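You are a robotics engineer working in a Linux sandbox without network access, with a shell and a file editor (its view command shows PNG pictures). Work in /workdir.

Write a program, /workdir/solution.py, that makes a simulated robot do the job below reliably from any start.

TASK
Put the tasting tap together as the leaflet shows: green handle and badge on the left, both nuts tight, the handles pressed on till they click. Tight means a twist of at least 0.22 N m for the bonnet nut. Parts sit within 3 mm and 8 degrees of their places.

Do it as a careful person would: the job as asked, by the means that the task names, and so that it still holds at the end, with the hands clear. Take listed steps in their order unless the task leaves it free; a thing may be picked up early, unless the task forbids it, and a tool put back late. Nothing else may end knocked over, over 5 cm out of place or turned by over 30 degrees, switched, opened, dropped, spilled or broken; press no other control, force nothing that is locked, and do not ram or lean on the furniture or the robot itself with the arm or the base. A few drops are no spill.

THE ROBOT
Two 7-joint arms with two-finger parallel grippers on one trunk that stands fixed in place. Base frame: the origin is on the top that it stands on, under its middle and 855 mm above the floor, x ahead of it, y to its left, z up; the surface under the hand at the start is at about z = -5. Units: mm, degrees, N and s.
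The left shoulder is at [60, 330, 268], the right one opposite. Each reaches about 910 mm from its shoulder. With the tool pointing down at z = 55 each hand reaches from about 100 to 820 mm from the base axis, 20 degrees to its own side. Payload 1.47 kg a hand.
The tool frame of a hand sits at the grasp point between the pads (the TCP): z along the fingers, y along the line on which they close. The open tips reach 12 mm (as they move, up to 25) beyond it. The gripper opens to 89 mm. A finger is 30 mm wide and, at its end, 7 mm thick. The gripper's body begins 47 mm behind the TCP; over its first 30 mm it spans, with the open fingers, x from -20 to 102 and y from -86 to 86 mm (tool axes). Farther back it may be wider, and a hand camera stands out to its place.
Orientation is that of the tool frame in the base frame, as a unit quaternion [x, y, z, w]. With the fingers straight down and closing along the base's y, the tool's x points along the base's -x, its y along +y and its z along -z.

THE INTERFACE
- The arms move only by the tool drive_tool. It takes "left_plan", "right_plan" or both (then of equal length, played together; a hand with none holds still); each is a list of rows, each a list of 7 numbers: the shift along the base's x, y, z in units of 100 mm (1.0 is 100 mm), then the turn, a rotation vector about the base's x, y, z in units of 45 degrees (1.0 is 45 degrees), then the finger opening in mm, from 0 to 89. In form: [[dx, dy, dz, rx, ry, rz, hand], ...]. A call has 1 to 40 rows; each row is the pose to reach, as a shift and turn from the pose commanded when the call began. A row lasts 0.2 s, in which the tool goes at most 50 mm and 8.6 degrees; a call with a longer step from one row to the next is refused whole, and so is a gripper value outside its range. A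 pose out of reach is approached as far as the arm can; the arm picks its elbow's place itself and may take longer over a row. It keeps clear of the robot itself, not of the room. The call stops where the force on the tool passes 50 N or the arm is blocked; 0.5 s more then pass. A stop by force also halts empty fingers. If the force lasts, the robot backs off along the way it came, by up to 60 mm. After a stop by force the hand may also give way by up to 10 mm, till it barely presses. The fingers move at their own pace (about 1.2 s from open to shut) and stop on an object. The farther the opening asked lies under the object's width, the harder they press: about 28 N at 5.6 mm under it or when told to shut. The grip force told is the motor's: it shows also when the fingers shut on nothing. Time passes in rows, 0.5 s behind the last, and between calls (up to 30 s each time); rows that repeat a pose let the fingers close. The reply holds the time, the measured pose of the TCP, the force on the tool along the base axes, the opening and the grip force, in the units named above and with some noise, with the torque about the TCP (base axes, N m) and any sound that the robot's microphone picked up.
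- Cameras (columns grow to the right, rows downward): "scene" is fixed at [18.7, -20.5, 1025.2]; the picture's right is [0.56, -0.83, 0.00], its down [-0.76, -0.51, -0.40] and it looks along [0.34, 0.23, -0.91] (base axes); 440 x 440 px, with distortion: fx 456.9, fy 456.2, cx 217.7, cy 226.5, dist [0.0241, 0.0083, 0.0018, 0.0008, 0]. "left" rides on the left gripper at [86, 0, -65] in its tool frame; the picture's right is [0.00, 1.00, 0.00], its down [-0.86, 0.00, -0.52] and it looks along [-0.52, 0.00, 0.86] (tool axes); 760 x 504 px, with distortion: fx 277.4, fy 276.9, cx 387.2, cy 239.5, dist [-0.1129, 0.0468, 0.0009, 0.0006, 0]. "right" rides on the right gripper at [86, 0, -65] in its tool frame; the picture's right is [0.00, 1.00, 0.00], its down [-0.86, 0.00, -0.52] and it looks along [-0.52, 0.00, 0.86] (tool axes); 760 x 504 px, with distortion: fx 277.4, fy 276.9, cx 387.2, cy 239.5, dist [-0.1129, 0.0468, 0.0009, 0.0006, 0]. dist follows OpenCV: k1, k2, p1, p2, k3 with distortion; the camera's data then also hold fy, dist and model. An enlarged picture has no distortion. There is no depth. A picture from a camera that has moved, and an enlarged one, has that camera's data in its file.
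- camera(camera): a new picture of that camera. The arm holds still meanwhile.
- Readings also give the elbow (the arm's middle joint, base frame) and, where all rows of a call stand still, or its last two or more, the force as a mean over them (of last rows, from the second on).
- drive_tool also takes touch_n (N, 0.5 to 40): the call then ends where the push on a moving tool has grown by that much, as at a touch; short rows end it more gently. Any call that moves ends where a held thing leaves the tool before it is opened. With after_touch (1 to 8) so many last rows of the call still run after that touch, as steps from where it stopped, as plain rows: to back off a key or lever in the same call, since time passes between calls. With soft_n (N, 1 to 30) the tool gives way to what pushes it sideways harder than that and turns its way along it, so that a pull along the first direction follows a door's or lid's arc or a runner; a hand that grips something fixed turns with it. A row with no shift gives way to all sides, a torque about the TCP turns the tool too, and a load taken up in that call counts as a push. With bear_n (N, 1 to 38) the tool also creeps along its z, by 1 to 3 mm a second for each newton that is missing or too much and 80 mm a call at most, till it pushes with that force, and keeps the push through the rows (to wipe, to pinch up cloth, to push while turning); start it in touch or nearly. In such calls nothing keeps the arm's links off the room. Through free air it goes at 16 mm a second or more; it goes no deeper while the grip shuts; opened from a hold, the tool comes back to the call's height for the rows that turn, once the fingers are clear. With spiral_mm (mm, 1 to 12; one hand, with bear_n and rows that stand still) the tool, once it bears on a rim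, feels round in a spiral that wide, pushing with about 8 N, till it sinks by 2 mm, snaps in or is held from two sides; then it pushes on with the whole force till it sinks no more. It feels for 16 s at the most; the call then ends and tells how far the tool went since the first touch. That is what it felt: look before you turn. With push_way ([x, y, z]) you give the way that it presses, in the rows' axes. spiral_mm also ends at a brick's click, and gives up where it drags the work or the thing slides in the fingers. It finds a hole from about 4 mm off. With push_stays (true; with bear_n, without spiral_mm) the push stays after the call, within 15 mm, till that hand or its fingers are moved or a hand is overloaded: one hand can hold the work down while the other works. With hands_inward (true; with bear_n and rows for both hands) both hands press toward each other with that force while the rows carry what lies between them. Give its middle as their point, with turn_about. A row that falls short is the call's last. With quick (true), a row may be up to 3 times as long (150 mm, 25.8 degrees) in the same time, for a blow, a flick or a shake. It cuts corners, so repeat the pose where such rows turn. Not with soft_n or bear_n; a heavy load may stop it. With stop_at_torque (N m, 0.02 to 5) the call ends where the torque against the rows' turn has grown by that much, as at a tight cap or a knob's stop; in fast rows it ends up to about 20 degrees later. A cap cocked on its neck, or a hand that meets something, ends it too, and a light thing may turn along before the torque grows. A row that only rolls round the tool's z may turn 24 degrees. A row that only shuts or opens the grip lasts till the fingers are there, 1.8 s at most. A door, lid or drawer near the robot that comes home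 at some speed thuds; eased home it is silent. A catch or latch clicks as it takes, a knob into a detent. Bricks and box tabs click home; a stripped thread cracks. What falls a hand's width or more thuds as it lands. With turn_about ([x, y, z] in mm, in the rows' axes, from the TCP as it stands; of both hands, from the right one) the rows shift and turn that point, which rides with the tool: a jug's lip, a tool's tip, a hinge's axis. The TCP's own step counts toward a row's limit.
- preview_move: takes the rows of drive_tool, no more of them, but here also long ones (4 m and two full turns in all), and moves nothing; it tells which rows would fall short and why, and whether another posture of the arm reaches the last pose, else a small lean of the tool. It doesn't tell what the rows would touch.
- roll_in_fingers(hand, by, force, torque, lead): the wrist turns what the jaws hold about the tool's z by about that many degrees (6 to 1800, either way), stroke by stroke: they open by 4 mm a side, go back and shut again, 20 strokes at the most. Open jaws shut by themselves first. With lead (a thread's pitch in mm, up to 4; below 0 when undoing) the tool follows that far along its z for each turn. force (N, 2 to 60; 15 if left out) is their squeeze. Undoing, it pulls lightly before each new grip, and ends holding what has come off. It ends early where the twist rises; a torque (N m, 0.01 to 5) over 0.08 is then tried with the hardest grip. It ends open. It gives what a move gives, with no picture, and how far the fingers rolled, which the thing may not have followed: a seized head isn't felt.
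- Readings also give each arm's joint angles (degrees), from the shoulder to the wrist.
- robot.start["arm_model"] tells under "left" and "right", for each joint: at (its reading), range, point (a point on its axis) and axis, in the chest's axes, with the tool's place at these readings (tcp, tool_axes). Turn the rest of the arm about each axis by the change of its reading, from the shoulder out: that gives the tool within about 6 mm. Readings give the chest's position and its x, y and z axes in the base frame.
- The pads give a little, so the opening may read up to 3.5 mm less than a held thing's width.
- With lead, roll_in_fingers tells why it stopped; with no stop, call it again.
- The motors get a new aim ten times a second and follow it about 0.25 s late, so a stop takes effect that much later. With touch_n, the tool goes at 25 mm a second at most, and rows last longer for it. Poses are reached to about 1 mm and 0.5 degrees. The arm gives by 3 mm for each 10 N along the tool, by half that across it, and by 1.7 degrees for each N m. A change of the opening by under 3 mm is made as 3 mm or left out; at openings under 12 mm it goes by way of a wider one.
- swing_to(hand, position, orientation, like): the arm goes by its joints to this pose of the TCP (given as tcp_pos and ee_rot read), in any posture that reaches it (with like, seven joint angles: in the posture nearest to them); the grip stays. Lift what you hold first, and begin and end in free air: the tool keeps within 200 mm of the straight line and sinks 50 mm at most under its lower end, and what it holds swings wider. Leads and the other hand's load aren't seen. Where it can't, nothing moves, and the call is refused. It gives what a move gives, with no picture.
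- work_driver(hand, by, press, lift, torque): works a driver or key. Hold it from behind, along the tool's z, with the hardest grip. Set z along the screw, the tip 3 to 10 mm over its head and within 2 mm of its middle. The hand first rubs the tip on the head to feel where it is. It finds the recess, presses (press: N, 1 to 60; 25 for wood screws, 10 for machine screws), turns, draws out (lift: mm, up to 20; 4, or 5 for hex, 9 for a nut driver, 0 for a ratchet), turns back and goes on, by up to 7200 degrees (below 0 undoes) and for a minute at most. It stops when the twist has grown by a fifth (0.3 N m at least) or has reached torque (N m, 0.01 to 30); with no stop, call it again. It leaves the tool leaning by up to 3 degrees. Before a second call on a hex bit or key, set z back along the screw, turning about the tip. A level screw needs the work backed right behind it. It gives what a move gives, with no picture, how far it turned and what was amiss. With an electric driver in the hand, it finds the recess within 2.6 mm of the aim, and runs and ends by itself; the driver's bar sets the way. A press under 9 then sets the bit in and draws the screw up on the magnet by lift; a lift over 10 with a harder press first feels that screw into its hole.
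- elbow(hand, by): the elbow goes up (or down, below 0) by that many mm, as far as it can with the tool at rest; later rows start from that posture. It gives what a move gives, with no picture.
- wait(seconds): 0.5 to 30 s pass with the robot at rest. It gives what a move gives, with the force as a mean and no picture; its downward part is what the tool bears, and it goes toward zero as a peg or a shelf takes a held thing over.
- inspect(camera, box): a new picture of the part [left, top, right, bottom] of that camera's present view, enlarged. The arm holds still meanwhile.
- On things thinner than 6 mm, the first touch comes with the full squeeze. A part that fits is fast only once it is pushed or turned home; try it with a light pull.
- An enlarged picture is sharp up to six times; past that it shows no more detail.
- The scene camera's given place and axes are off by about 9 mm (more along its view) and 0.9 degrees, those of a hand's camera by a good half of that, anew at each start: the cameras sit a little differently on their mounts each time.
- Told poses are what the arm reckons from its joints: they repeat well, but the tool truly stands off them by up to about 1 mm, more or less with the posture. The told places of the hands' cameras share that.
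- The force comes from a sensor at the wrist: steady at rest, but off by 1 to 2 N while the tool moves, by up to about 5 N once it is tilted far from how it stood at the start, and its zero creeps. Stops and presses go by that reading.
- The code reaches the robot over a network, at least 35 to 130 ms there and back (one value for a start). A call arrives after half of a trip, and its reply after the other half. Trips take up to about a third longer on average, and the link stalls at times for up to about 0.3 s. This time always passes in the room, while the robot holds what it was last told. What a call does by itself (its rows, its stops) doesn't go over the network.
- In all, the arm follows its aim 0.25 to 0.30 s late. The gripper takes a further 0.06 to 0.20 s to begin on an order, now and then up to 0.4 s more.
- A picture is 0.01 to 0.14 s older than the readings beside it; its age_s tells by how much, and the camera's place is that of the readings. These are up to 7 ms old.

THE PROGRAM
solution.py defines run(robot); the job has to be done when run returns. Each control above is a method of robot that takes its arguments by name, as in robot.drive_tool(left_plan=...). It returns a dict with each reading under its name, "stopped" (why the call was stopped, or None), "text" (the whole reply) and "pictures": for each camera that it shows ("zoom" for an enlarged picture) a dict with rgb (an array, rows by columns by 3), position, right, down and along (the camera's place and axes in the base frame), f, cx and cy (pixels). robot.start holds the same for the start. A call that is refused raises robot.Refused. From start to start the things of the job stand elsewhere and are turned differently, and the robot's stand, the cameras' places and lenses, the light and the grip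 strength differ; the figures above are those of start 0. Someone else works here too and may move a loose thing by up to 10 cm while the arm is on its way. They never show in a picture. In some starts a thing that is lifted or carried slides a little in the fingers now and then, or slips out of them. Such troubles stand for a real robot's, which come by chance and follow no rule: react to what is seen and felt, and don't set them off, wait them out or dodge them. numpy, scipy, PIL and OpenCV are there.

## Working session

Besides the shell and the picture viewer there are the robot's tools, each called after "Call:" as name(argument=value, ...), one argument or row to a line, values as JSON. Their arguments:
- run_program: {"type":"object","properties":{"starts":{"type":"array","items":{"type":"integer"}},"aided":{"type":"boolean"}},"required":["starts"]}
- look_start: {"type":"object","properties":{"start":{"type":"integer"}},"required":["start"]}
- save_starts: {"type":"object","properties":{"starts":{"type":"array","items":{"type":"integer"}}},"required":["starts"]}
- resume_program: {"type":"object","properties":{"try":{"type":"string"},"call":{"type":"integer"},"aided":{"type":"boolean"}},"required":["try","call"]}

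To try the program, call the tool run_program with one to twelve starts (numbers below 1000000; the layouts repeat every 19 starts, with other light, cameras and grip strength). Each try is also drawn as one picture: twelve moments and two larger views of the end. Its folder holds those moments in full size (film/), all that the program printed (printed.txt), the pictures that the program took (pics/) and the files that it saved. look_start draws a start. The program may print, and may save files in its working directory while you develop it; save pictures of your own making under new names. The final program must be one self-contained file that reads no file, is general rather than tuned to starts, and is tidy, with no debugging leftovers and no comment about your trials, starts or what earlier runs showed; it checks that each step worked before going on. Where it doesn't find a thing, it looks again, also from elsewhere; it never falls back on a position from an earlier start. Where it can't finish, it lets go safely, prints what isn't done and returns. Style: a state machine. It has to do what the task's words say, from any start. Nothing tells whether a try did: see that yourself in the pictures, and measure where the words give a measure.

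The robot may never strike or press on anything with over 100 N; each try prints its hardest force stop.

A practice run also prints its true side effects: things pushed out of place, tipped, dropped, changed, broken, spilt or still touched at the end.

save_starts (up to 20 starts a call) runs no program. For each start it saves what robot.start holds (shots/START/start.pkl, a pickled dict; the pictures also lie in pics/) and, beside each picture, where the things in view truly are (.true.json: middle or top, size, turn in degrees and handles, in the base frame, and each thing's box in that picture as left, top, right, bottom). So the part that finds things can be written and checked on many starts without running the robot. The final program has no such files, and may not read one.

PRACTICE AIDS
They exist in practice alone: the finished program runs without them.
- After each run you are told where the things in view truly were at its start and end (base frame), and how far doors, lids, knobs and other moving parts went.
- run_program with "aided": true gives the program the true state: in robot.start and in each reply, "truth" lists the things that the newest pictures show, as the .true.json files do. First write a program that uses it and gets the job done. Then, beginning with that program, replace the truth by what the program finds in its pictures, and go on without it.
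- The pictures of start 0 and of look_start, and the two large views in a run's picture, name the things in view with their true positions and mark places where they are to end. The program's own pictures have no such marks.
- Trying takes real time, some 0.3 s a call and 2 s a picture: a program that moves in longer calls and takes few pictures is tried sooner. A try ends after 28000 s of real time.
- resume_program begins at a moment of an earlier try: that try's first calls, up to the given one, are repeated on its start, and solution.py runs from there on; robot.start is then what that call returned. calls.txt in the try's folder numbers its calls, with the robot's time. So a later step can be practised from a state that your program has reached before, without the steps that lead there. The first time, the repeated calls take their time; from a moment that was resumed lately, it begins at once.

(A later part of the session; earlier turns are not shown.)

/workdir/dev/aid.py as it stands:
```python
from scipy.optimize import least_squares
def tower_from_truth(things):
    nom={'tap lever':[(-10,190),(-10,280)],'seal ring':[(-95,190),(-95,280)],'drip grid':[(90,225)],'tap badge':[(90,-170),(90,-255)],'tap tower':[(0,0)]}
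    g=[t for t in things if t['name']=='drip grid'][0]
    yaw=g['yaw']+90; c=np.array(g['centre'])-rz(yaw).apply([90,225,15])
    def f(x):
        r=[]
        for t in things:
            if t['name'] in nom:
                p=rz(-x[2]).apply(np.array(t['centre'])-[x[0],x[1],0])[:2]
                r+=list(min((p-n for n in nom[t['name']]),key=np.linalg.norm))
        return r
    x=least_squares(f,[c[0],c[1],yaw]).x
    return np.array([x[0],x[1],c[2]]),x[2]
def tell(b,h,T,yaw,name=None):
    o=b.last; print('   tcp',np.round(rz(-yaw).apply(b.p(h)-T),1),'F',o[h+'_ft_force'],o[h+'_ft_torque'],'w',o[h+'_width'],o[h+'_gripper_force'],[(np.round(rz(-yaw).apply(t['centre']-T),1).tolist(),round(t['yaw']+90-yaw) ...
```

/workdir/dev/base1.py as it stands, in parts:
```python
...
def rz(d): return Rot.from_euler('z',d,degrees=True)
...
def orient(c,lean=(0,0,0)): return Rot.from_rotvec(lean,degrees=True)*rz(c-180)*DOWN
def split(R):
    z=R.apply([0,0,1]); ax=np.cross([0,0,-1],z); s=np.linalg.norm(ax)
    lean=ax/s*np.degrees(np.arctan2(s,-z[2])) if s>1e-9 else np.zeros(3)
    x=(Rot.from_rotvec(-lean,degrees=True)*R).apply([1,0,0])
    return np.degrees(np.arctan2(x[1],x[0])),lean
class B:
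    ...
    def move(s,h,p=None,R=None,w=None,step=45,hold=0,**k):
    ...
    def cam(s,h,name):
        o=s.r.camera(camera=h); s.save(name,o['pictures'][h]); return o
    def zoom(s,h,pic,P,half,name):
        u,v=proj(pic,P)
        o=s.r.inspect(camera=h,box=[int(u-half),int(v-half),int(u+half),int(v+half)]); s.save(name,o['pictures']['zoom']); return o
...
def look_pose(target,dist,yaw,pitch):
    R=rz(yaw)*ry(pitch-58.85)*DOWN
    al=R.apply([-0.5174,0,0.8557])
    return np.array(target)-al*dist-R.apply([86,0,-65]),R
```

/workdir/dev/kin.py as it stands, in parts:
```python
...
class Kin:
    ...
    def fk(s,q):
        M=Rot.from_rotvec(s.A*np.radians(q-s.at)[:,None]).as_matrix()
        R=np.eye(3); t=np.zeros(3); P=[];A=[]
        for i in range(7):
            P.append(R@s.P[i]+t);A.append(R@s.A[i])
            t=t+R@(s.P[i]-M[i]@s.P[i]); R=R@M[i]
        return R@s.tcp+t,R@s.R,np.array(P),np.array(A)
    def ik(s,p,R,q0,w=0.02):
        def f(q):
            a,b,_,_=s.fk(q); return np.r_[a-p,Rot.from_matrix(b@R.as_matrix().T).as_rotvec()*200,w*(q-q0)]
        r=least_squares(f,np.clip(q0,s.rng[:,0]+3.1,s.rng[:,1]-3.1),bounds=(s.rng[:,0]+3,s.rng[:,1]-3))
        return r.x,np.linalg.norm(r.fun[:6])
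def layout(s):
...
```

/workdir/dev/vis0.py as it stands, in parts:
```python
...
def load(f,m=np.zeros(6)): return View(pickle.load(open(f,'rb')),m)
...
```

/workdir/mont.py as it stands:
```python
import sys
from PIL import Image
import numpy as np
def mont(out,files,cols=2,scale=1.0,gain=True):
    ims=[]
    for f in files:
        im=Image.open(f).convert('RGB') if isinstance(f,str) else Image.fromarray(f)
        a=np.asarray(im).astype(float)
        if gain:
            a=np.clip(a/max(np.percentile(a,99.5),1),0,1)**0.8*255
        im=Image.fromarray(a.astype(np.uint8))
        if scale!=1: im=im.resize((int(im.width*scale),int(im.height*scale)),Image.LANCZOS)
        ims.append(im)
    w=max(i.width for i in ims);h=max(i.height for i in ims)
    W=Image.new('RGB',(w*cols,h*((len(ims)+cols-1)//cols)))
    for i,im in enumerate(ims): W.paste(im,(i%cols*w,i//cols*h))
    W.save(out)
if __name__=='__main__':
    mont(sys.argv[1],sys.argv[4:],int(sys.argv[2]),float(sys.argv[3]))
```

Call:
run_program(
  starts=[7,2],
  aided=true,
)

```text
start 7: the program ran to its end; ended at 33 s after 25 calls; force stops 0; side effects: none; picture: runs/007_start7/film.png
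truly, at the start (base frame, mm): drip grid middle [381.0, 452.0, 15.0], turned -81.0 degrees; tap lever middle [273.0, 490.0, 37.0], turned -81.0 degrees; seal ring middle [190.0, 476.0, 15.0], turned -81.0 degrees; tap badge middle [459.0, -22.0, 32.0], turned -81.0 degrees; tap lever middle [288.0, 401.0, 37.0], turned -81.0 degrees; seal ring middle [204.0, 387.0, 15.0], turned -81.0 degrees; tap badge middle [445.0, 62.0, 32.0], turned -81.0 degrees; bonnet nut middle [273.0, 60.0, 10.0], turned 39.0 degrees; tap handle middle [357.0, -61.0, 11.0], turned 62.0 degrees; bonnet nut middle [295.0, -94.0, 10.0], turned -84.0 degrees; tap handle middle [365.0, 72.0, 11.0], turned -167.0 degrees; crown cap middle [433.0, -245.0, 264.0], turned -67.0 degrees; crown cap middle [482.0, -373.0, 264.0], turned -89.0 degrees; ring pull middle [330.0, -314.0, 154.0], turned to -0.0 degrees (shut 0.0, open 85.0); ring pull middle [324.0, -413.0, 154.0], turned to -0.0 degrees (shut 0.0, open 85.0); crown cap middle [528.0, -221.0, 264.0], turned -43.0 degrees
truly, at the end (base frame, mm): drip grid middle [219.0, 216.0, 28.0], turned -81.0 degrees; seal ring middle [190.0, 476.0, 15.0], turned -81.0 degrees; tap badge middle [459.0, -22.0, 32.0], turned -81.0 degrees; seal ring middle [204.0, 387.0, 15.0], turned -81.0 degrees; tap badge middle [445.0, 62.0, 32.0], turned -81.0 degrees; bonnet nut middle [273.0, 60.0, 10.0], turned 39.0 degrees; tap handle middle [357.0, -61.0, 11.0], turned 62.0 degrees; bonnet nut middle [295.0, -94.0, 10.0], turned -84.0 degrees; tap handle middle [365.0, 72.0, 11.0], turned -167.0 degrees; tap tower middle [329.0, 215.0, 102.0], turned -81.0 degrees; blue work board middle [324.0, 214.0, 8.0], turned -81.0 degrees; crown cap middle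 [433.0, -245.0, 264.0], turned -67.0 degrees; crown cap middle [528.0, -221.0, 264.0], turned -43.0 degrees; crown cap middle [482.0, -373.0, 264.0], turned -89.0 degrees; ring pull middle [330.0, -314.0, 154.0], turned to -0.0 degrees (shut 0.0, open 85.0); crown cap middle [570.0, -336.0, 264.0], turned -103.0 degrees
truly, parts that move: ring pull turns from 0 (shut) to 85 (open) degrees: -0 at the start, -0 to -0 on the way, -0 at the end; ring pull turns from 0 (shut) to 85 (open) degrees: -0 at the start, -0 to -0 on the way, -0 at the end; ring pull turns from 0 (shut) to 85 (open) degrees: -0 at the start, -0 to -0 on the way, -0 at the end
r [-42.8   8.2  44.9] [ 2.  -0.3  2.8] [67.8, -68.8, -20.1, 182.0, -38.5, 67.1, 87.5] ['the left forearm leant on something, up to 49 N', 'hardest press of base, trunk or arm so far: 93 N', 'stops so far: 4', 'stopped in row 2 (left hand): the arm was blocked (forearm on something outside); the commanded pose is now the measured one']
   tcp [-110.1   15.   114.9] F [0.4, 1.0, -1.2] [-0.12, 0.03, -0.03] w 8.0 28.4 [([-96.3, 16.7, 88.0], 3, 2)]
stop stopped in row 2 (left hand): the arm was blocked (forearm on something outside); the commanded pose is now the measured one
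left [260. 204.  48.] 9 err [-41.3  11.   66.7] [ 2.6 -0.6  3.2] [67.7, -68.7, -20.3, 181.9, -39.2, 67.6, 87.9] ['the left forearm leant on something, up to 56 N', 'hardest press of base, trunk or arm so far: 93 N', 'stops so far: 5', 'stopped in row 2 (left hand): the arm was blocked (forearm on something outside); the commanded pose is now the measured one']
   tcp [-108.2   17.5  114.7] F [0.3, 1.1, -1.0] [-0.15, 0.03, -0.05] w 8.0 28.3 [([-93.8, 19.3, 88.0], 4, 3)]
left [219. 215. 115.] 12 err [-0.2 -0.1  0.1] [-0.2  0.2 -0. ] [67.7, -69.0, -20.6, 181.9, -39.2, 67.7, 87.7] ['the left forearm leant on something, up to 41 N', 'hardest press of base, trunk or arm so far: 93 N', 'stops so far: 5']
   tcp [-108.4   17.5  114.8] F [0.3, 1.0, -0.6] [-0.14, 0.02, -0.04] w 24.0 0.2 [([-108.1, 18.6, 28.0], 0, 23)]
stop stopped in row 2 (left hand): the arm was blocked (forearm on something outside); the commanded pose is now the measured one
left [230. 199.  80.] 9 err [-9.2 18.1 33.8] [ 2.5 -0.5  3.9] [67.6, -68.6, -21.2, 181.8, -40.0, 67.7, 88.4] ['the left forearm leant on something, up to 55 N', 'hardest press of base, trunk or arm so far: 93 N', 'stops so far: 6', 'stopped in row 2 (left hand): the arm was blocked (forearm on something outside); the commanded pose is now the measured one']
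stop stopped in row 2 (left hand): the arm was blocked (forearm on something outside); the commanded pose is now the measured one
left [230. 199. 280.] 9 err [  -8.    19.6 -160. ] [  5.7 -15.2   3.7] [64.9, -68.3, -18.5, 181.0, -36.4, 67.6, 85.2] ['the left forearm leant on something, up to 35 N', 'hardest press of base, trunk or arm so far: 93 N', 'stops so far: 7', 'stopped in row 2 (left hand): the arm was blocked (forearm on something outside); the commanded pose is now the measured one']
   tcp [-104.7   20.6  120. ] F [0.3, 1.1, -0.4] [-0.14, 0.03, -0.04] w 24.0 0.1 [([-108.1, 18.6, 28.0], 0, 23)]

start 2: the program ran to its end; ended at 33 s after 25 calls; force stops 0; side effects: none; picture: runs/007_start2/film.png
truly, at the start (base frame, mm): drip grid middle [381.0, 314.0, 20.0], turned -89.0 degrees; tap lever middle [281.0, 368.0, 43.0], turned -89.0 degrees; seal ring middle [196.0, 367.0, 20.0], turned -89.0 degrees; tap badge middle [387.0, -166.0, 38.0], turned -89.0 degrees; tap lever middle [282.0, 278.0, 43.0], turned -89.0 degrees; seal ring middle [197.0, 277.0, 20.0], turned -89.0 degrees; tap badge middle [386.0, -81.0, 38.0], turned -89.0 degrees; bonnet nut middle [221.0, -62.0, 15.0], turned 122.0 degrees; tap handle middle [328.0, -157.0, 17.0], turned 34.0 degrees; bonnet nut middle [215.0, -265.0, 12.0], turned -176.0 degrees; tap handle middle [322.0, -69.0, 17.0], turned -23.0 degrees; crown cap middle [425.0, -373.0, 270.0], turned -51.0 degrees; tap leaflet middle [547.0, 276.0, 129.0], turned -89.0 degrees; tap tower middle [294.0, 88.0, 107.0], turned -89.0 degrees; crown cap middle [532.0, -443.0, 270.0], turned -77.0 degrees; beer bottle middle [425.0, -373.0, 134.0], turned -51.0 degrees
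truly, at the end (base frame, mm): drip grid middle [238.0, 87.0, 32.0], turned -89.0 degrees; seal ring middle [196.0, 367.0, 20.0], turned -89.0 degrees; tap badge middle [387.0, -166.0, 38.0], turned -89.0 degrees; tap lever middle [282.0, 278.0, 43.0], turned -89.0 degrees; seal ring middle [197.0, 277.0, 20.0], turned -89.0 degrees; tap badge middle [386.0, -81.0, 38.0], turned -89.0 degrees; bonnet nut middle [221.0, -62.0, 15.0], turned 122.0 degrees; tap handle middle [328.0, -157.0, 17.0], turned 34.0 degrees; bonnet nut middle [215.0, -265.0, 12.0], turned -176.0 degrees; tap handle middle [322.0, -69.0, 17.0], turned -23.0 degrees; crown cap middle [328.0, -383.0, 270.0], turned -75.0 degrees; crown cap middle [425.0, -373.0, 270.0], turned -51.0 degrees; tap tower middle [294.0, 88.0, 107.0], turned -89.0 degrees; blue work board middle [289.0, 88.0, 14.0], turned -89.0 degrees; crown cap middle [358.0, -517.0, 270.0], turned -97.0 degrees; ring pull middle [216.0, -435.0, 160.0], turned to -0.0 degrees (shut 0.0, open 85.0)
truly, parts that move: ring pull turns from 0 (shut) to 85 (open) degrees: -0 at the start, -0 to -0 on the way, -0 at the end
t [368. 314.  46.] 1 err [ 0.   0.1 -0.1] [-0.1  0.1 -0. ] [-3.1, -12.1, 9.3, 174.7, 7.0, 1.0, 0.2] []
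   tcp [ 76.4 225.   40.9] F [0.2, 0.7, -0.7] [-0.1, -0.01, -0.03] w 8.1 27.7 [([89.5, 225.0, 15.0], 0, 0)]
left [367. 314. 125.] 1 err [-0.7  0.2  1.1] [-0.   0.1 -0.3] [-2.3, -35.2, 7.7, 171.5, 6.5, 27.8, -0.3] []
   tcp [ 75.3 225.2 121.1] F [-0.3, 0.5, -1.1] [-0.08, -0.05, -0.01] w 8.1 27.8 [([88.5, 225.0, 95.0], -1, 1)]
left [352. 289. 285.] 1 err [ 0.6 -0.2 -0.8] [0.2 0.1 0.2] [-3.9, -36.9, 9.3, 139.7, 5.5, 77.1, 3.2] []
left [174.  87. 285.] 1 err [-1.3  0.1  0.3] [-0.1 -0.   0.2] [11.7, -55.9, 34.9, 141.3, 28.4, 89.2, 33.5] []
   tcp [-1.213e+02  1.000e-01  2.803e+02] F [0.5, 0.4, -1.2] [-0.07, 0.08, 0.0] w 8.1 28.1 [([-116.1, 0.3, 252.0], 0, 16)]
left [174.  87. 155.] 1 err [ 0.7  0.7 -0.6] [-0.2 -0.   0. ] [17.7, -60.4, 52.0, 161.6, 41.2, 65.8, 35.2] []
left [174.  87. 120.] 1 err [0.6 0.  0. ] [ 0.1  0.  -0.4] [21.7, -62.1, 63.0, 166.5, 46.6, 56.2, 40.0] []
left [194.  87.  85.] 1 err [-0.9 -1.3  0.2] [ 0.2 -0.3  0.1] [26.1, -39.2, 56.8, 169.8, 29.3, 34.2, 53.2] []
left [225.  87.  75.] 1 err [0.3 0.6 0.2] [0.  0.3 0. ] [17.7, -32.2, 57.3, 169.2, 26.3, 26.9, 49.1] []
left [225.  87.  75.] 1 err [ 0.6 -0.2 -0.3] [0.1 0.3 0.1] [17.4, -32.0, 57.6, 169.1, 26.1, 26.7, 49.2] []
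   tcp [-68.6  -0.2  69.7] F [-0.1, 0.5, -1.0] [-0.08, -0.02, -0.01] w 8.1 27.2 [([-55.1, -0.4, 44.0], 0, 1)]
stop stopped in row 14 (left hand): the force on the tool changed by as much as was asked; the commanded pose now lies on the row's line, as far along as the tool got
left [225.  87.  53.] 1 err [-0.2 -0.4  4.9] [-0.3 -0.1  0. ] [17.9, -25.1, 55.5, 170.5, 15.6, 19.6, 57.8] ["stopped in row 14 (left hand): the force on the tool changed by as much as was asked; the commanded pose now lies on the row's line, as far along as the tool got"]
   tcp [-69.4  -0.4  52.9] F [-0.5, 0.3, -0.5] [-0.06, -0.07, -0.01] w 8.1 28.3 [([-56.1, -0.4, 27.0], 0, 0)]
left [225.  87.  58.] 1 err [0.  0.1 0. ] [0. 0. 0.] [17.9, -25.0, 55.4, 170.5, 15.6, 19.6, 57.8] []
   tcp [-69.4  -0.3  52.9] F [-0.2, 0.6, -0.7] [-0.09, -0.06, -0.03] w 24.1 0.1 [([-56.1, -0.4, 27.0], 0, 0)]
left [194.  87.  85.] 1 err [-0.8  0.2  0.4] [-0.1 -0.1 -0.1] [31.2, -36.3, 49.8, 171.0, 21.6, 32.1, 58.3] []
left [194.  87. 285.] 1 err [0.4 0.4 0.5] [ 0.2 -0.2 -0.2] [29.2, -44.7, 23.1, 141.3, 16.0, 81.3, 44.1] []
   tcp [-99.6   0.4 280.5] F [0.2, 0.5, -0.4] [-0.1, 0.03, -0.01] w 24.1 0.1 [([-56.1, -0.4, 27.0], 0, 0)]
```

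```bash
cd /workdir/runs/007_start7; cut -c1-150 printed.txt | head -18; ls film; python3 ../../mont.py ../../pics/m3.png 3 1.3 film/03* film/06* film/09*
```

```text
right [ 382. -110.  400.] 150 err [1.1 0.1 0.2] [-0.3 -0.1 -0. ] [99.5, -26.6, -48.1, 103.4, -19.6, 95.0, -97.0] []
left [355. 422. 330.] 9 err [-0.   0.6  0.4] [0.2 0.  0.2] [-17.3, -33.1, 0.0, 130.1, -0.2, 82.9, -7.8] []
left [367. 450. 120.] 9 err [0.1 0.1 0.2] [-0.4 -0.1 -0.1] [-16.1, -27.3, -7.8, 167.6, 1.7, 24.1, -15.7] []
left [367. 450.  41.] 9 err [-0.3  0.1 -0.8] [ 0.3  0.1 -0. ] [1.1, -6.7, -20.8, 169.7, 15.6, 1.0, -26.3] []
left [367. 450.  41.] 9 err [-0.1 -0.2  0.5] [-0.1 -0.3 -0.2] [3.3, -7.2, -22.9, 169.8, 17.3, 0.9, -27.8] []
   tcp [ 75.9 224.8  41.5] F [0.3, 0.7, -0.8] [-0.09, 0.02, -0.03] w 30.0 0.0 [([90.1, 225.2, 15.0], 0, 0)]
left [367. 449.  42.] 9 err [-0.1 -0.1 -0.1] [0. 0. 0.] [3.4, -7.1, -23.0, 169.8, 17.3, 0.9, -27.9] []
   tcp [ 75.8 224.7  41.4] F [0.4, 0.7, -0.7] [-0.1, 0.03, -0.03] w 8.0 27.7 [([90.1, 225.2, 15.0], 0, 0)]
left [367. 450. 120.] 9 err [ 0.  -0.1  0.2] [-0.1  0.3 -0.1] [-16.9, -27.2, -6.6, 167.5, 1.7, 24.3, -15.3] []
   tcp [ 76.  224.9 120.2] F [0.4, 0.9, -1.2] [-0.12, 0.04, -0.04] w 8.0 27.8 [([90.1, 225.2, 93.0], 0, 1)]
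left [355. 422. 280.] 9 err [-0.1 -0.  -0.5] [ 0.  -0.2  0.3] [-16.9, -33.6, -0.4, 138.8, -0.2, 74.6, -7.6] []
left [210. 196. 280.] 9 err [-0.3  0.3  0.3] [ 0.2  0.4 -0.3] [-1.2, -65.9, 24.6, 149.3, 22.2, 94.5, 20.1] []
   tcp [-120.2    0.4  280.3] F [0.4, 0.3, -0.2] [-0.04, 0.05, -0.01] w 8.0 27.4 [([-114.2, 0.4, 250.0], 0, 17)]
left [210. 196. 150.] 9 err [ 1.2  0.2 -0.4] [-0.3 -0.2  0.1] [9.4, -78.7, 41.3, 173.6, 37.7, 75.9, 23.7] []
stop stopped in row 2 (left hand): the arm was blocked (forearm on something outside); the commanded pose is now the measured one
left [210. 196. 115.] 9 err [2.  9.2 1.3] [0.9 0.7 1.7] [68.0, -68.6, -18.9, 181.8, -36.0, 66.0, 86.3] ['the left forearm leant on something, up to 13
stop stopped in row 2 (left hand): the arm was blocked (forearm on something outside); the commanded pose is now the measured one
left [230. 199.  80.] 9 err [-16.8   7.8  35.9] [1.1 0.4 1.9] [67.9, -69.1, -19.2, 182.0, -36.7, 66.4, 86.5] ['the left forearm leant on something, up
00_0s.png
01_7s.png
02_7s.png
03_12s.png
04_12s.png
05_17s.png
06_17s.png
07_24s.png
08_24s.png
09_30s.png
10_30s.png
11_33s.png
```

View /workdir/pics/m3.png

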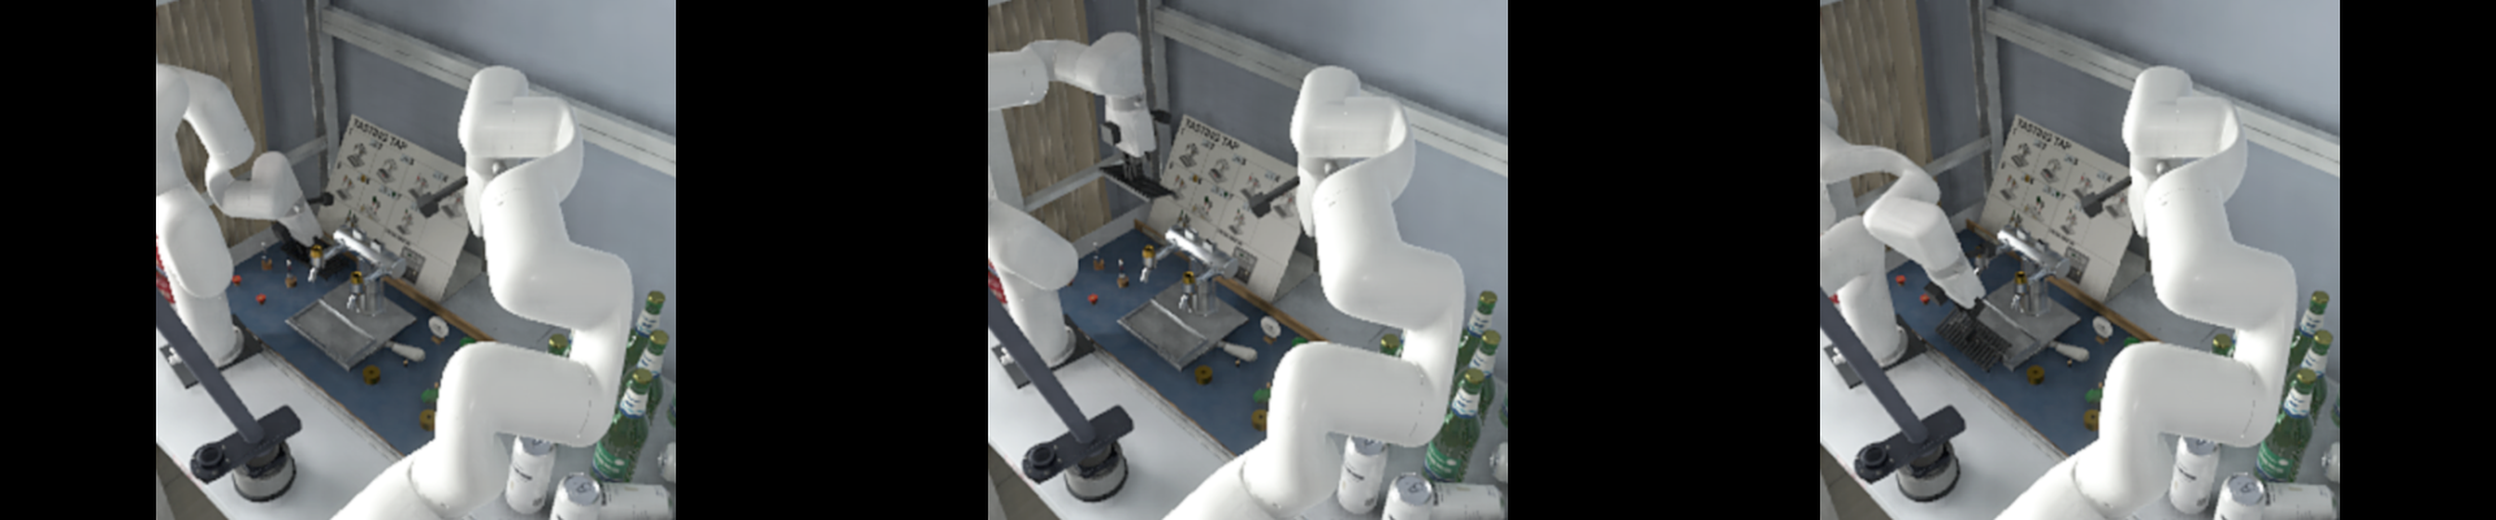

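```bash
cd /workdir/dev; cat > k3.py <<'E'
from kin import *
np.set_printoptions(precision=0,suppress=True,linewidth=220)
d=pickle.load(open('../shots/0/start.pkl','rb')); K=Kin(d,'left')
T,yaw,_=layout(7); p,_,J,A=K.fk(np.array([68.0, -68.6, -18.9, 181.8, -36.0, 66.0, 86.3])); print(rz(-yaw).apply(J[[0,3,5]]-T),100*rz(-yaw).apply(A[3]))
T,yaw,_=layout(0)
for q in [68.1, -52.8, -32.4, 138.6, -24.1, 81.5, 2.8],[28.9, -58.6, -45.5, 146.1, -9.4, 80.8, 102.8]:
    p,_,J,A=K.fk(np.array(q)); print(rz(-yaw).apply(J[[0,3,5]]-T),100*rz(-yaw).apply(A[3]))
for s in (2,7,13):
  T,yaw,_=layout(s); W=lambda *p:T+rz(yaw).apply(p); print('layout',s)
  for sg in (1,-1):
    q=np.array([0,-10,20*sg,120,150*sg,-70,0.])
    for P,c,l in (((0,150,300),180,0),((76,225,42),180,-14),((-120,0,115),180,-14),((-69,0,53),180,-14),((-95,190,38),90,0),((-95,280,38),-90,0),((-10,280,80),180,0),((-30,-57,290),180,0)):
            R=rz(yaw)*orient(c,[0,l,0]); q[4]=155*sg
            q,e=K.ik(W(*P),R,q)
            p,_,J,_=K.fk(q); print('  ',P,q,round(e,1),'elbow',rz(-yaw).apply(J[3]-T),'wrist',rz(-yaw).apply(J[5]-T),'d',round(np.linalg.norm(J[5]-J[0])))
E
python3 k3.py
```

```text
[[-246.  157.  268.]
 [-286.  409.  421.]
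 [-189.   78.  354.]] [ 90.  32. -30.]
[[-283.  175.  264.]
 [-321.  380.  476.]
 [ -80.  135.  543.]] [ 70.  57. -43.]
[[-283.  175.  264.]
 [-458.  331.  448.]
 [-108.  324.  475.]] [  6.  79. -61.]
layout 2
   (0, 150, 300) [ 57. -17. -27. 120. 172. -76.  34.] 0.0 elbow [-235.  294.  556.] wrist [ 63. 108. 547.] d 431
   (76, 225, 42) [ -3.   5.   9. 144. 172. -18.  14.] 0.2 elbow [-155.  239.  551.] wrist [ 88. 206. 299.] d 323
   (-120, 0, 115) [ 22.  -5.  57. 141. 165. -40.  91.] 0.0 elbow [-246.  203.  557.] wrist [-181.  -76.  354.] d 337
   (-69, 0, 53) [ 30.  10.  47. 144. 138. -33. 114.] 0.0 elbow [-175.  166.  545.] wrist [-158.  -70.  285.] d 323
   (-95, 190, 38) [-63.  58. 109. 175. 112. -60.  21.] 0.1 elbow [-78. 434. 434.] wrist [-123.  119.  285.] d 167
   (-95, 280, 38) [-134.   19.  133.  167.  151.  -29.  117.] 0.1 elbow [-244.  314.  552.] wrist [-27. 246. 285.] d 205
   (-10, 280, 80) [-96.  37. 106. 153. 131. -50.  51.] 0.0 elbow [-195.  413.  505.] wrist [ 38. 221. 327.] d 278
   (-30, -57, 290) [ -9.  27.  88.  99. 153. -81.  84.] 0.0 elbow [-92. 211. 524.] wrist [ -22. -133.  537.] d 511
   (0, 150, 300) [ -14.  -17.   27.  120. -172.  -76.   11.] 0.0 elbow [-268.  212.  556.] wrist [ 75. 136. 547.] d 431
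   (76, 225, 42) [  34.    5.  -33.  144. -172.  -18.   -5.] 0.2 elbow [-156.  227.  550.] wrist [ 90. 232. 300.] d 324
   (-120, 0, 115) [ -15.  -35.   74.  143. -149.  -44.   37.] 0.0 elbow [-368.  158.  513.] wrist [-121.  -46.  369.] d 328
   (-69, 0, 53) [ -42.  -29.   95.  143. -145.  -31.   27.] 0.0 elbow [-306.  109.  517.] wrist [-63. -34. 309.] d 329
   (-95, 190, 38) [ -19.  -12.   33.  164. -165.  -26.  -89.] 0.1 elbow [-237.  212.  559.] wrist [-19. 188. 285.] d 221
   (-95, 280, 38) [ -95.  -31.   58.  171. -132.  -37.    8.] 0.0 elbow [-177.  119.  527.] wrist [-84. 355. 285.] d 186
   (-10, 280, 80) [ -80.   -9.   65.  148. -167.  -37.  -26.] 0.0 elbow [-188.  214.  556.] wrist [ 59. 313. 327.] d 305
   (-30, -57, 290) [ -60.  -37.   83.  101. -143.  -86.   18.] 0.0 elbow [-273.   71.  501.] wrist [ 42. -81. 537.] d 506
layout 7
   (0, 150, 300) [ 26. -18. -26. 121. 172. -75.  13.] 0.0 elbow [-270.  202.  561.] wrist [ 74. 133. 547.] d 426
   (76, 225, 42) [-53.  10.  32. 139. 172. -18.  -5.] 0.1 elbow [-157.  204.  548.] wrist [ 90. 232. 300.] d 346
   (-120, 0, 115) [ 33. -20.  24. 156. 172. -37.  72.] 0.0 elbow [-301.  178.  560.] wrist [-157.  -73.  360.] d 263
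   (-69, 0, 53) [ 30.  -3.  24. 156. 151. -23.  90.] 0.0 elbow [-236.  120.  563.] wrist [-129.  -76.  293.] d 262
   (-95, 190, 38) [ 67. -34. -67. 170. 125. -39. -29.] 0.1 elbow [-236.  312.  521.] wrist [-58. 123. 285.] d 192
   (-95, 280, 38) [ 47.  -3. -92. 154. 172. -26.  61.] 0.0 elbow [-214.  202.  560.] wrist [-28. 317. 285.] d 271
   (-10, 280, 80) [ 69. -28. -90. 143. 138. -45.  20.] 0.0 elbow [-223.  303.  526.] wrist [ 61. 254. 327.] d 328
   (-30, -57, 290) [100.  -9. -58. 112. 172. -73.  54.] 0.0 elbow [-198.  159.  562.] wrist [  14. -119.  537.] d 465
   (0, 150, 300) [ -42.  -18.   26.  121. -172.  -75.  -10.] 0.0 elbow [-272.  113.  561.] wrist [ 75. 163. 547.] d 426
   (76, 225, 42) [ -35.    9.    9.  139. -172.  -18.  -24.] 0.0 elbow [-154.  192.  549.] wrist [ 84. 256. 298.] d 346
   (-120, 0, 115) [ -15.  -41.   51.  159. -147.  -43.   17.] 0.0 elbow [-407.  100.  512.] wrist [-109.  -22.  372.] d 249
   (-69, 0, 53) [ -39.  -22.   71.  156. -150.  -23.   15.] 0.0 elbow [-302.   68.  547.] wrist [-57. -20. 310.] d 262
   (-95, 190, 38) [ -52.   -7.   27.  162. -172.  -25. -113.] 0.1 elbow [-224.  145.  565.] wrist [-25. 220. 285.] d 231
   (-95, 280, 38) [-147.  -35.   79.  162. -122.  -41.  -20.] 0.0 elbow [-95.  87. 515.] wrist [-121.  352.  285.] d 232
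   (-10, 280, 80) [-148.  -15.  102.  140. -156.  -39.  -55.] 0.0 elbow [-147.  138.  548.] wrist [ 34. 342. 327.] d 341
   (-30, -57, 290) [ -72.  -49.   64.  117. -137.  -90.   -9.] 0.0 elbow [-301.  -48.  477.] wrist [ 45. -45. 537.] d 445
layout 13
   (0, 150, 300) [ 17.  21.  25.  79. 171. -82.  27.] 0.0 elbow [-250.  263.  522.] wrist [ 68. 116. 547.] d 573
   (76, 225, 42) [ 11.  33.  20. 105. 155. -33.  32.] 0.0 elbow [-200.  285.  486.] wrist [ 79. 185. 297.] d 491
   (-120, 0, 115) [ 48.  17.  27. 117. 151. -44.  79.] 0.0 elbow [-302.  198.  532.] wrist [-166.  -75.  358.] d 443
   (-69, 0, 53) [ 49.  28.  21. 112. 145. -37.  80.] 0.0 elbow [-260.  172.  500.] wrist [-116.  -75.  296.] d 463
   (-95, 190, 38) [-14.  29.  59. 131. 140. -40. -30.] 0.0 elbow [-233.  329.  509.] wrist [-57. 124. 285.] d 381
   (-95, 280, 38) [  4.  17.  15. 132. 172. -33. 101.] 0.0 elbow [-267.  301.  532.] wrist [-20. 266. 285.] d 381
   (-10, 280, 80) [-16.  30.  44. 112. 153. -49.  27.] 0.0 elbow [-228.  351.  501.] wrist [ 58. 245. 327.] d 464
   (-30, -57, 290) [ 54.  44.  12.  44. 172. -92.  47.] 3.7 elbow [-221.  131.  443.] wrist [  18. -109.  537.] d 638
   (0, 150, 300) [  50.   21.  -23.   79. -172.  -81.   13.] 0.0 elbow [-265.  220.  522.] wrist [ 74. 133. 547.] d 573
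   (76, 225, 42) [  38.   33.  -20.  104. -162.  -32.   -7.] 0.0 elbow [-208.  228.  485.] wrist [ 90. 234. 300.] d 494
   (-120, 0, 115) [ 108.   22.  -47.  115. -172.  -40.   43.] 0.0 elbow [-368.  147.  525.] wrist [-126.  -52.  368.] d 450
   (-69, 0, 53) [  94.   33.  -42.  110. -159.  -35.   27.] 0.0 elbow [-329.  107.  490.] wrist [-63. -35. 309.] d 470
   (-95, 190, 38) [  48.   19.  -18.  128. -169.  -34.  -83.] 0.0 elbow [-271.  225.  526.] wrist [-20. 181. 285.] d 396
   (-95, 280, 38) [  75.   37.  -74.  137. -126.  -46.   35.] 0.0 elbow [-262.  153.  492.] wrist [-51. 342. 285.] d 353
   (-10, 280, 80) [  51.   31.  -47.  112. -150.  -49.  -27.] 0.0 elbow [-231.  212.  498.] wrist [ 58. 314. 327.] d 463
   (-30, -57, 290) [  62.   44.  -12.   44. -172.  -92.   39.] 3.8 elbow [-230.  121.  443.] wrist [  25. -101.  537.] d 638
```

```bash
cd /workdir
sed -n '/^class Kin/,/^def layout/p' dev/kin.py | head -n -1 > dev/kin_only.py
cat dev/base1.py dev/aid.py dev/kin_only.py > solution.py; cat >> solution.py <<'E'
def run(robot):
    b=B(robot); h='left'; K=Kin(robot.start,h)
    T,yaw=tower_from_truth(robot.start['truth']); W=lambda *p:T+rz(yaw).apply(p); Y=rz(yaw)
    b.move('right',W(0,-330,400),orient(150))
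    def show(n,p):
        o=b.last; print(n,np.round(b.p(h)-p,1),o[h+'_joint angles'],np.round(Y.inv().apply(o[h+'_elbow']-T)),o['time_s'],[l[:150] for l in o['text'].split('\n') if not l.startswith(('left','right','chest','time'))])
    def mv(P,R):
        p=W(*P); d=p-b.p(h); rv=(R*b.R(h).inv()).as_rotvec(degrees=True)
        n=int(max(1,np.ceil(np.linalg.norm(d)/30),np.ceil(np.linalg.norm(rv)/8)))
        rows=[list(d*i/n/100)+list(rv*i/n/45)+[30] for i in range(1,n+1)]
        pv=robot.preview_move(left_plan=rows)['text']
        if 'every' not in pv: print(pv)
        b.last=robot.drive_tool(left_plan=rows); show(P,p)
    p=W(30,150,300); R=Y*orient(180,[0,-14,0])
    b.move(h,p,Y*orient(0,[0,-14,0]))
    q,e=K.ik(p,R,np.array([-40,-18,26,121,-165,-60,0.])); print(np.round(q),e)
    try:
        b.last=robot.swing_to(hand=h,position=list(p),orientation=list(R.as_quat()),like=list(q)); show('swing',p)
    except robot.Refused as x: print('refused',x); return
    for P in ((76,225,120),(76,225,42),(76,225,120),(60,200,280),(-120,0,280),(-120,0,115),(-100,0,80),(-69,0,53),(-120,0,115),(-120,0,280),(-60,200,250)): mv(P,R)
    R=Y*orient(90)
    for P in ((-95,200,150),(-95,190,50),(-95,280,50),(-95,280,150),(-60,200,280),(-30,-57,280)): mv(P,R)
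E
```

```text
(no output)
```

Call:
run_program(
  starts=[7],
  aided=true,
)

```text
start 7: the program ran to its end; ended at 45 s after 38 calls; force stops 0; side effects: none; picture: runs/008_start7/film.png
truly, at the start (base frame, mm): drip grid middle [381.0, 452.0, 15.0], turned -81.0 degrees; tap lever middle [273.0, 490.0, 37.0], turned -81.0 degrees; seal ring middle [190.0, 476.0, 15.0], turned -81.0 degrees; tap badge middle [459.0, -22.0, 32.0], turned -81.0 degrees; tap lever middle [288.0, 401.0, 37.0], turned -81.0 degrees; seal ring middle [204.0, 387.0, 15.0], turned -81.0 degrees; tap badge middle [445.0, 62.0, 32.0], turned -81.0 degrees; bonnet nut middle [273.0, 60.0, 10.0], turned 39.0 degrees; tap handle middle [357.0, -61.0, 11.0], turned 62.0 degrees; bonnet nut middle [295.0, -94.0, 10.0], turned -84.0 degrees; tap handle middle [365.0, 72.0, 11.0], turned -167.0 degrees; crown cap middle [433.0, -245.0, 264.0], turned -67.0 degrees; crown cap middle [482.0, -373.0, 264.0], turned -89.0 degrees; ring pull middle [330.0, -314.0, 154.0], turned to -0.0 degrees (shut 0.0, open 85.0); ring pull middle [324.0, -413.0, 154.0], turned to -0.0 degrees (shut 0.0, open 85.0); crown cap middle [528.0, -221.0, 264.0], turned -43.0 degrees
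truly, at the end (base frame, mm): drip grid middle [381.0, 452.0, 15.0], turned -81.0 degrees; tap lever middle [273.0, 490.0, 37.0], turned -81.0 degrees; seal ring middle [190.0, 476.0, 15.0], turned -81.0 degrees; tap badge middle [459.0, -22.0, 32.0], turned -81.0 degrees; tap lever middle [288.0, 401.0, 37.0], turned -81.0 degrees; seal ring middle [204.0, 387.0, 15.0], turned -81.0 degrees; tap badge middle [445.0, 62.0, 32.0], turned -81.0 degrees; bonnet nut middle [273.0, 60.0, 10.0], turned 39.0 degrees; tap handle middle [357.0, -61.0, 11.0], turned 62.0 degrees; bonnet nut middle [295.0, -94.0, 10.0], turned -84.0 degrees; tap handle middle [365.0, 72.0, 11.0], turned -167.0 degrees; crown cap middle [433.0, -245.0, 264.0], turned -67.0 degrees; tap tower middle [329.0, 215.0, 102.0], turned -81.0 degrees; crown cap middle [528.0, -221.0, 264.0], turned -43.0 degrees; blue work board middle [324.0, 214.0, 8.0], turned -81.0 degrees; crown cap middle [482.0, -373.0, 264.0], turned -89.0 degrees
truly, parts that move: ring pull turns from 0 (shut) to 85 (open) degrees: -0 at the start, -0 to -0 on the way, -0 at the end; ring pull turns from 0 (shut) to 85 (open) degrees: -0 at the start, -0 to -0 on the way, -0 at the end; ring pull turns from 0 (shut) to 85 (open) degrees: -0 at the start, -0 to -0 on the way, -0 at the end
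right [ 382. -110.  400.] 150 err [0.4 0.5 0.2] [-0.3  0.2 -0. ] [99.7, -26.5, -48.2, 103.3, -19.5, 95.2, -97.0] []
left [334. 368. 300.] 9 err [ 0.3  0.7 -0.7] [ 0.1  0.1 -0.2] [-5.7, -53.8, -1.3, 150.4, -1.9, 69.5, 3.0] []
[ -37.  -24.   20.  125. -169.  -64.  -13.] 0.003542724179544933
swing [ 0.  -0.3 -0.4] [-37.7, -24.1, 20.0, 125.3, -168.6, -63.9, -12.6] [-304.  106.  556.] 12.2 []
(76, 225, 120) [-0.6  0.5 -0.6] [-40.9, -1.1, 15.1, 135.8, -172.3, -32.1, -22.6] [-201.  169.  562.] 14.4 []
(76, 225, 42) [ 0.4 -0.4  0.8] [-38.5, 9.4, 14.0, 138.8, -175.7, -18.6, -19.6] [-154.  193.  549.] 15.8 []
(76, 225, 120) [-0.2  0.3  0.5] [-40.4, -1.4, 14.1, 135.9, -171.2, -32.1, -23.9] [-202.  169.  562.] 17.3 []
(60, 200, 280) [0.2 0.1 0.1] [-33.7, -15.2, 10.9, 122.1, -172.9, -59.7, -16.4] [-267.  137.  564.] 19.3 []
(-120, 0, 280) [-0.3 -0.2 -0.9] [-22.3, -52.5, 36.1, 138.7, -154.8, -74.2, 10.5] [-440.   80.  480.] 21.9 []
(-120, 0, 115) [-0.4  0.   0.2] [-19.3, -45.4, 51.8, 160.0, -142.1, -45.3, 9.4] [-423.   84.  497.] 23.9 []
(-100, 0, 80) [ 0.7 -0.  -0.1] [-26.8, -35.4, 58.2, 160.6, -139.9, -34.3, 6.0] [-374.   70.  523.] 25.1 []
(-69, 0, 53) [ 0.4 -0.2  0.7] [-41.8, -26.0, 70.3, 157.5, -140.9, -25.5, 3.5] [-315.   55.  539.] 26.3 []
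(-120, 0, 115) [-0.9  0.3 -0.3] [-19.7, -45.6, 52.4, 160.0, -141.8, -45.6, 9.7] [-423.   83.  496.] 27.8 []
(-120, 0, 280) [0.4 0.4 0.3] [-21.0, -51.4, 35.7, 138.4, -155.8, -73.7, 11.7] [-439.   86.  484.] 29.8 []
(-60, 200, 250) [ 0.2 -0.3 -0.2] [-27.5, -38.6, -1.1, 145.2, -175.4, -60.4, -20.9] [-381.  114.  530.] 32.5 []
(-95, 200, 150) [-0.1  0.3  0.1] [-37.0, -25.9, 8.0, 155.2, -175.3, -50.8, -113.7] [-316.  113.  554.] 35.7 []
(-95, 190, 50) [ 0.2 -1.  -0.7] [-36.3, -9.4, 12.8, 162.0, -175.5, -27.2, -107.9] [-239.  148.  565.] 37.3 []
(-95, 280, 50) [0.2 0.9 0.4] [-82.0, -2.6, 31.6, 154.1, -176.4, -28.1, -134.5] [-211.  178.  563.] 39.0 []
(-95, 280, 150) [ 0.1 -0.7  0.5] [-78.7, -19.9, 23.6, 149.0, -169.6, -49.9, -144.0] [-246.   98.  560.] 40.6 []
(-60, 200, 280) [-0.1  0.7 -0.3] [-74.7, -34.1, 31.0, 134.5, -162.8, -76.5, -132.8] [-275.   30.  536.] 42.6 []
(-30, -57, 280) [ 0.  -0.4 -0.2] [-68.6, -45.1, 65.6, 117.5, -139.9, -86.1, -95.3] [-304.  -32.  490.] 45.2 []
```

```bash
cd /workdir/dev; cat > k4.py <<'E'
from kin import *
import re
np.set_printoptions(precision=0,suppress=True,linewidth=220)
d=pickle.load(open('../shots/0/start.pkl','rb')); K=Kin(d,'left')
def follow(q,p,R,n=20,w=np.ones(7)):
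    p0,R0,_,_=K.fk(q); R0=Rot.from_matrix(R0); rv=(R*R0.inv()).as_rotvec()
    for i in range(1,n+1):
        pt=p0+(p-p0)*i/n; Rt=Rot.from_rotvec(rv*i/n)*R0
        for it in range(3):
            a,b,P,A=K.fk(q); J=np.r_[np.cross(A,a-P).T,200*A.T]*w; e=np.r_[pt-a,200*Rot.from_matrix(Rt.as_matrix()@b.T).as_rotvec()]
            q=q+w*np.degrees(J.T@np.linalg.solve(J@J.T+np.eye(6)*4,e))
    return q
T,yaw,_=layout(7)
L=[np.array(eval(re.findall(r'\[[^\[]*,[^\[]*\]',l)[0])) for l in open('../runs/008_start7/printed.txt') if l.startswith(('left','swing','('))]
for t in np.linspace(0,1,7):
    p,R,J,_=K.fk(L[0]+(L[1]-L[0])*t); print(rz(-yaw).apply(p-T),rz(-yaw).apply(J[5]-T))
for a,b in zip(L[1:],L[2:]):
    p,R,_,_=K.fk(b); print(follow(a,p,Rot.from_matrix(R))-b)
L=[np.array(eval(re.findall(r'\[[^\[]*,[^\[]*\]',l)[0])) for l in open('../runs/007_start2/printed.txt') if l.startswith('left')]
print()
for a,b in zip(L,L[1:]):
    p,R,_,_=K.fk(b); print(follow(a,p,Rot.from_matrix(R))-b,end='')
E
python3 k4.py
```

```text
[ 30. 150. 300.] [-103.  154.  521.]
[124. 219. 394.] [-83. 150. 533.]
[188. 193. 489.] [-60. 147. 543.]
[216. 109. 508.] [-36. 146. 550.]
[197.  45. 441.] [-10. 149. 554.]
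[129.  60. 345.] [ 16. 156. 556.]
[ 30. 149. 300.] [ 42. 166. 557.]
[-0. -0.  0.  0.  0. -0. -0.]
[-0.  0.  1. -0. -0.  0.  0.]
[-1. -0.  1.  0.  0. -0. -0.]
[-6. -0.  5.  0.  2. -0. -2.]
[ 0.  0. -0. -0. -0.  0.  0.]
[-1. -1.  0.  0.  1. -1. -2.]
[ 0.  0. -0. -0. -0.  0.  0.]
[ 0.  0.  0. -0. -0.  0.  0.]
[ 0.  0. -0. -0. -0.  0.  0.]
[-0. -0.  0.  0.  0. -0. -0.]
[ 5. -0. -2. -0. -3.  0.  4.]
[ 42.  -2. -29.   0. -17.  -1.  27.]
[-1. -0.  1.  0.  0. -0. -0.]
[ 37.   0. -35.  -0.  -3.   0.   4.]
[-2. -0.  1.  0.  1. -0. -1.]
[ 1.  0. -0. -0. -0.  0.  1.]
[-3. -6. -2.  1.  4. -4. -5.]

[-0. -0.  0. -0.  1.  0. -0.][-0. -0.  0. -0.  0.  0. -0.][ 0. -0. -0.  0. -0. -0.  0.][-0.  0.  0. -0.  0.  0. -0.][-0. -0.  0. -0.  0.  0. -0.][ 1.  0. -1.  0. -1. -0.  1.][-0. -0.  0. -0.  0.  0. -0.][-0. -0.  0. -0.  0.  0. -0.][-0. -0.  0. -0.  0.  0. -0.][-11. -15.  15.  -3.  23.  11. -16.][-0. -0.  0. -0.  0.  0. -0.][-0. -0.  0. -0.  0.  0. -0.][-4. -3.  7. -1. 10.  1. -7.][-0. -0.  0. -0.  0.  0. -0.][-0. -0.  0. -0.  0.  0. -0.][ 1.  0. -1.  0. -1. -0.  1.]
```

```bash
cd /workdir; cat > dev/exp_head.py <<'E'
def run(robot):
    b=B(robot)
    T,yaw=np.array([372.1,-53.0,2.]),-14.9; W=lambda *p:T+rz(yaw).apply(p); Y=rz(yaw)
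    t=lambda h,n=None: tell(b,h,T,yaw,n)
    def fine(h,p,R,**k):
        b.move(h,p,R,step=25,**k); b.move(h,p,R)
    def own(h,name,z=20,half=50):
        pic=b.cam(h,name)['pictures'][h]; b.zoom(h,pic,b.p(h)+b.R(h).apply([0,0,z]),half,name+'z')
    def side(h,name,P,half=42):
        pic=b.cam(h,name)['pictures'][h]; b.zoom(h,pic,P,half,name+'z')
    def bear(h,n,rows=5,**k):
        b.last=robot.drive_tool(**{h+'_plan':[[0,0,0,0,0,0,b.w[h]]]*rows},bear_n=n,**k); print('bear',n,[l for l in b.last['text'].split('\n') if not l.startswith(('left_','right_','chest','time'))])
E
cat dev/base1.py dev/aid.py dev/exp_head.py > solution.py; cat >> solution.py <<'E'
    h='left'
    p,R=look_pose(W(-30,57,225),260,yaw+50,15); b.move('right',p,R)
    R=Y*orient(90)
    b.move(h,W(-10,190,330),R); b.move(h,W(-10,190,130),R,w=30); own(h,'l0',80)
    fine(h,W(-10,190,77),R); t(h,'tap lever'); b.move(h,w=0); t(h,'tap lever')
    b.move(h,W(-10,190,140),R,step=15); own(h,'l1',35); t(h,'tap lever')
    b.move(h,W(-10,190,300),R); fine(h,W(-30,57.5,275),R); t(h,'tap lever'); own(h,'l2',45); side('right','ls',W(-30,57.5,230),50)
    b.move(h,W(-30,57.5,235),R,step=1.5,touch_n=4); t(h,'tap lever')
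    b.move(h,w=30); b.move(h,W(-30,57.5,300),R); side('right','ls2',W(-30,57.5,215)); own(h,'l3',80); t(h,'tap lever')
    b.move(h,W(-95,190,300),R); b.move(h,W(-95,190,90),R,w=36); own(h,'r0',70)
    fine(h,W(-95,190,37.5),R); b.move(h,w=21); t(h,'seal ring'); b.move(h,w=18); t(h,'seal ring')
    b.move(h,W(-95,190,90),R,step=15); own(h,'r1'); t(h,'seal ring')
    b.move(h,W(-95,190,310),R); b.move(h,W(-30,57.5,310),R); fine(h,W(-30,57.5,282),R); t(h,'seal ring'); own(h,'r2');  side('right','rs',W(-30,57.5,255))
    b.move(h,W(-30,57.5,210),R,step=2,touch_n=4); t(h,'seal ring'); own(h,'r3'); side('right','rs2',W(-30,57.5,205))
    bear(h,8); t(h,'seal ring')
    b.move(h,w=34); b.move(h,W(-30,57.5,300),R); own(h,'r4',90); side('right','rs3',W(-30,57.5,215)); t(h,'seal ring')
    p,R=look_pose(W(-30,57,225),250,yaw-75,20); b.move('left',p+[0,0,20],R)
    h='right'; R=Y*orient(150)
    b.move(h,W(-105,-170,320),R); b.move(h,W(-105,-170,100),R,w=50); own(h,'n0',80)
    fine(h,W(-105,-170,28),R); b.move(h,w=0); t(h,'bonnet nut')
    b.move(h,W(-105,-170,90),R,step=15); own(h,'n1',15,60)
    b.move(h,W(-105,-170,310),R); b.move(h,W(-30,57.5,310),R); fine(h,W(-30,57.5,285),R); own(h,'n2',15,60); side('left','ns',W(-30,57.5,255)); t(h,'bonnet nut')
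    b.move(h,W(-30,57.5,200),R,step=2,touch_n=4); t(h,'bonnet nut'); own(h,'n3',15,60); side('left','ns2',W(-30,57.5,205))
E
```

```text
(no output)
```

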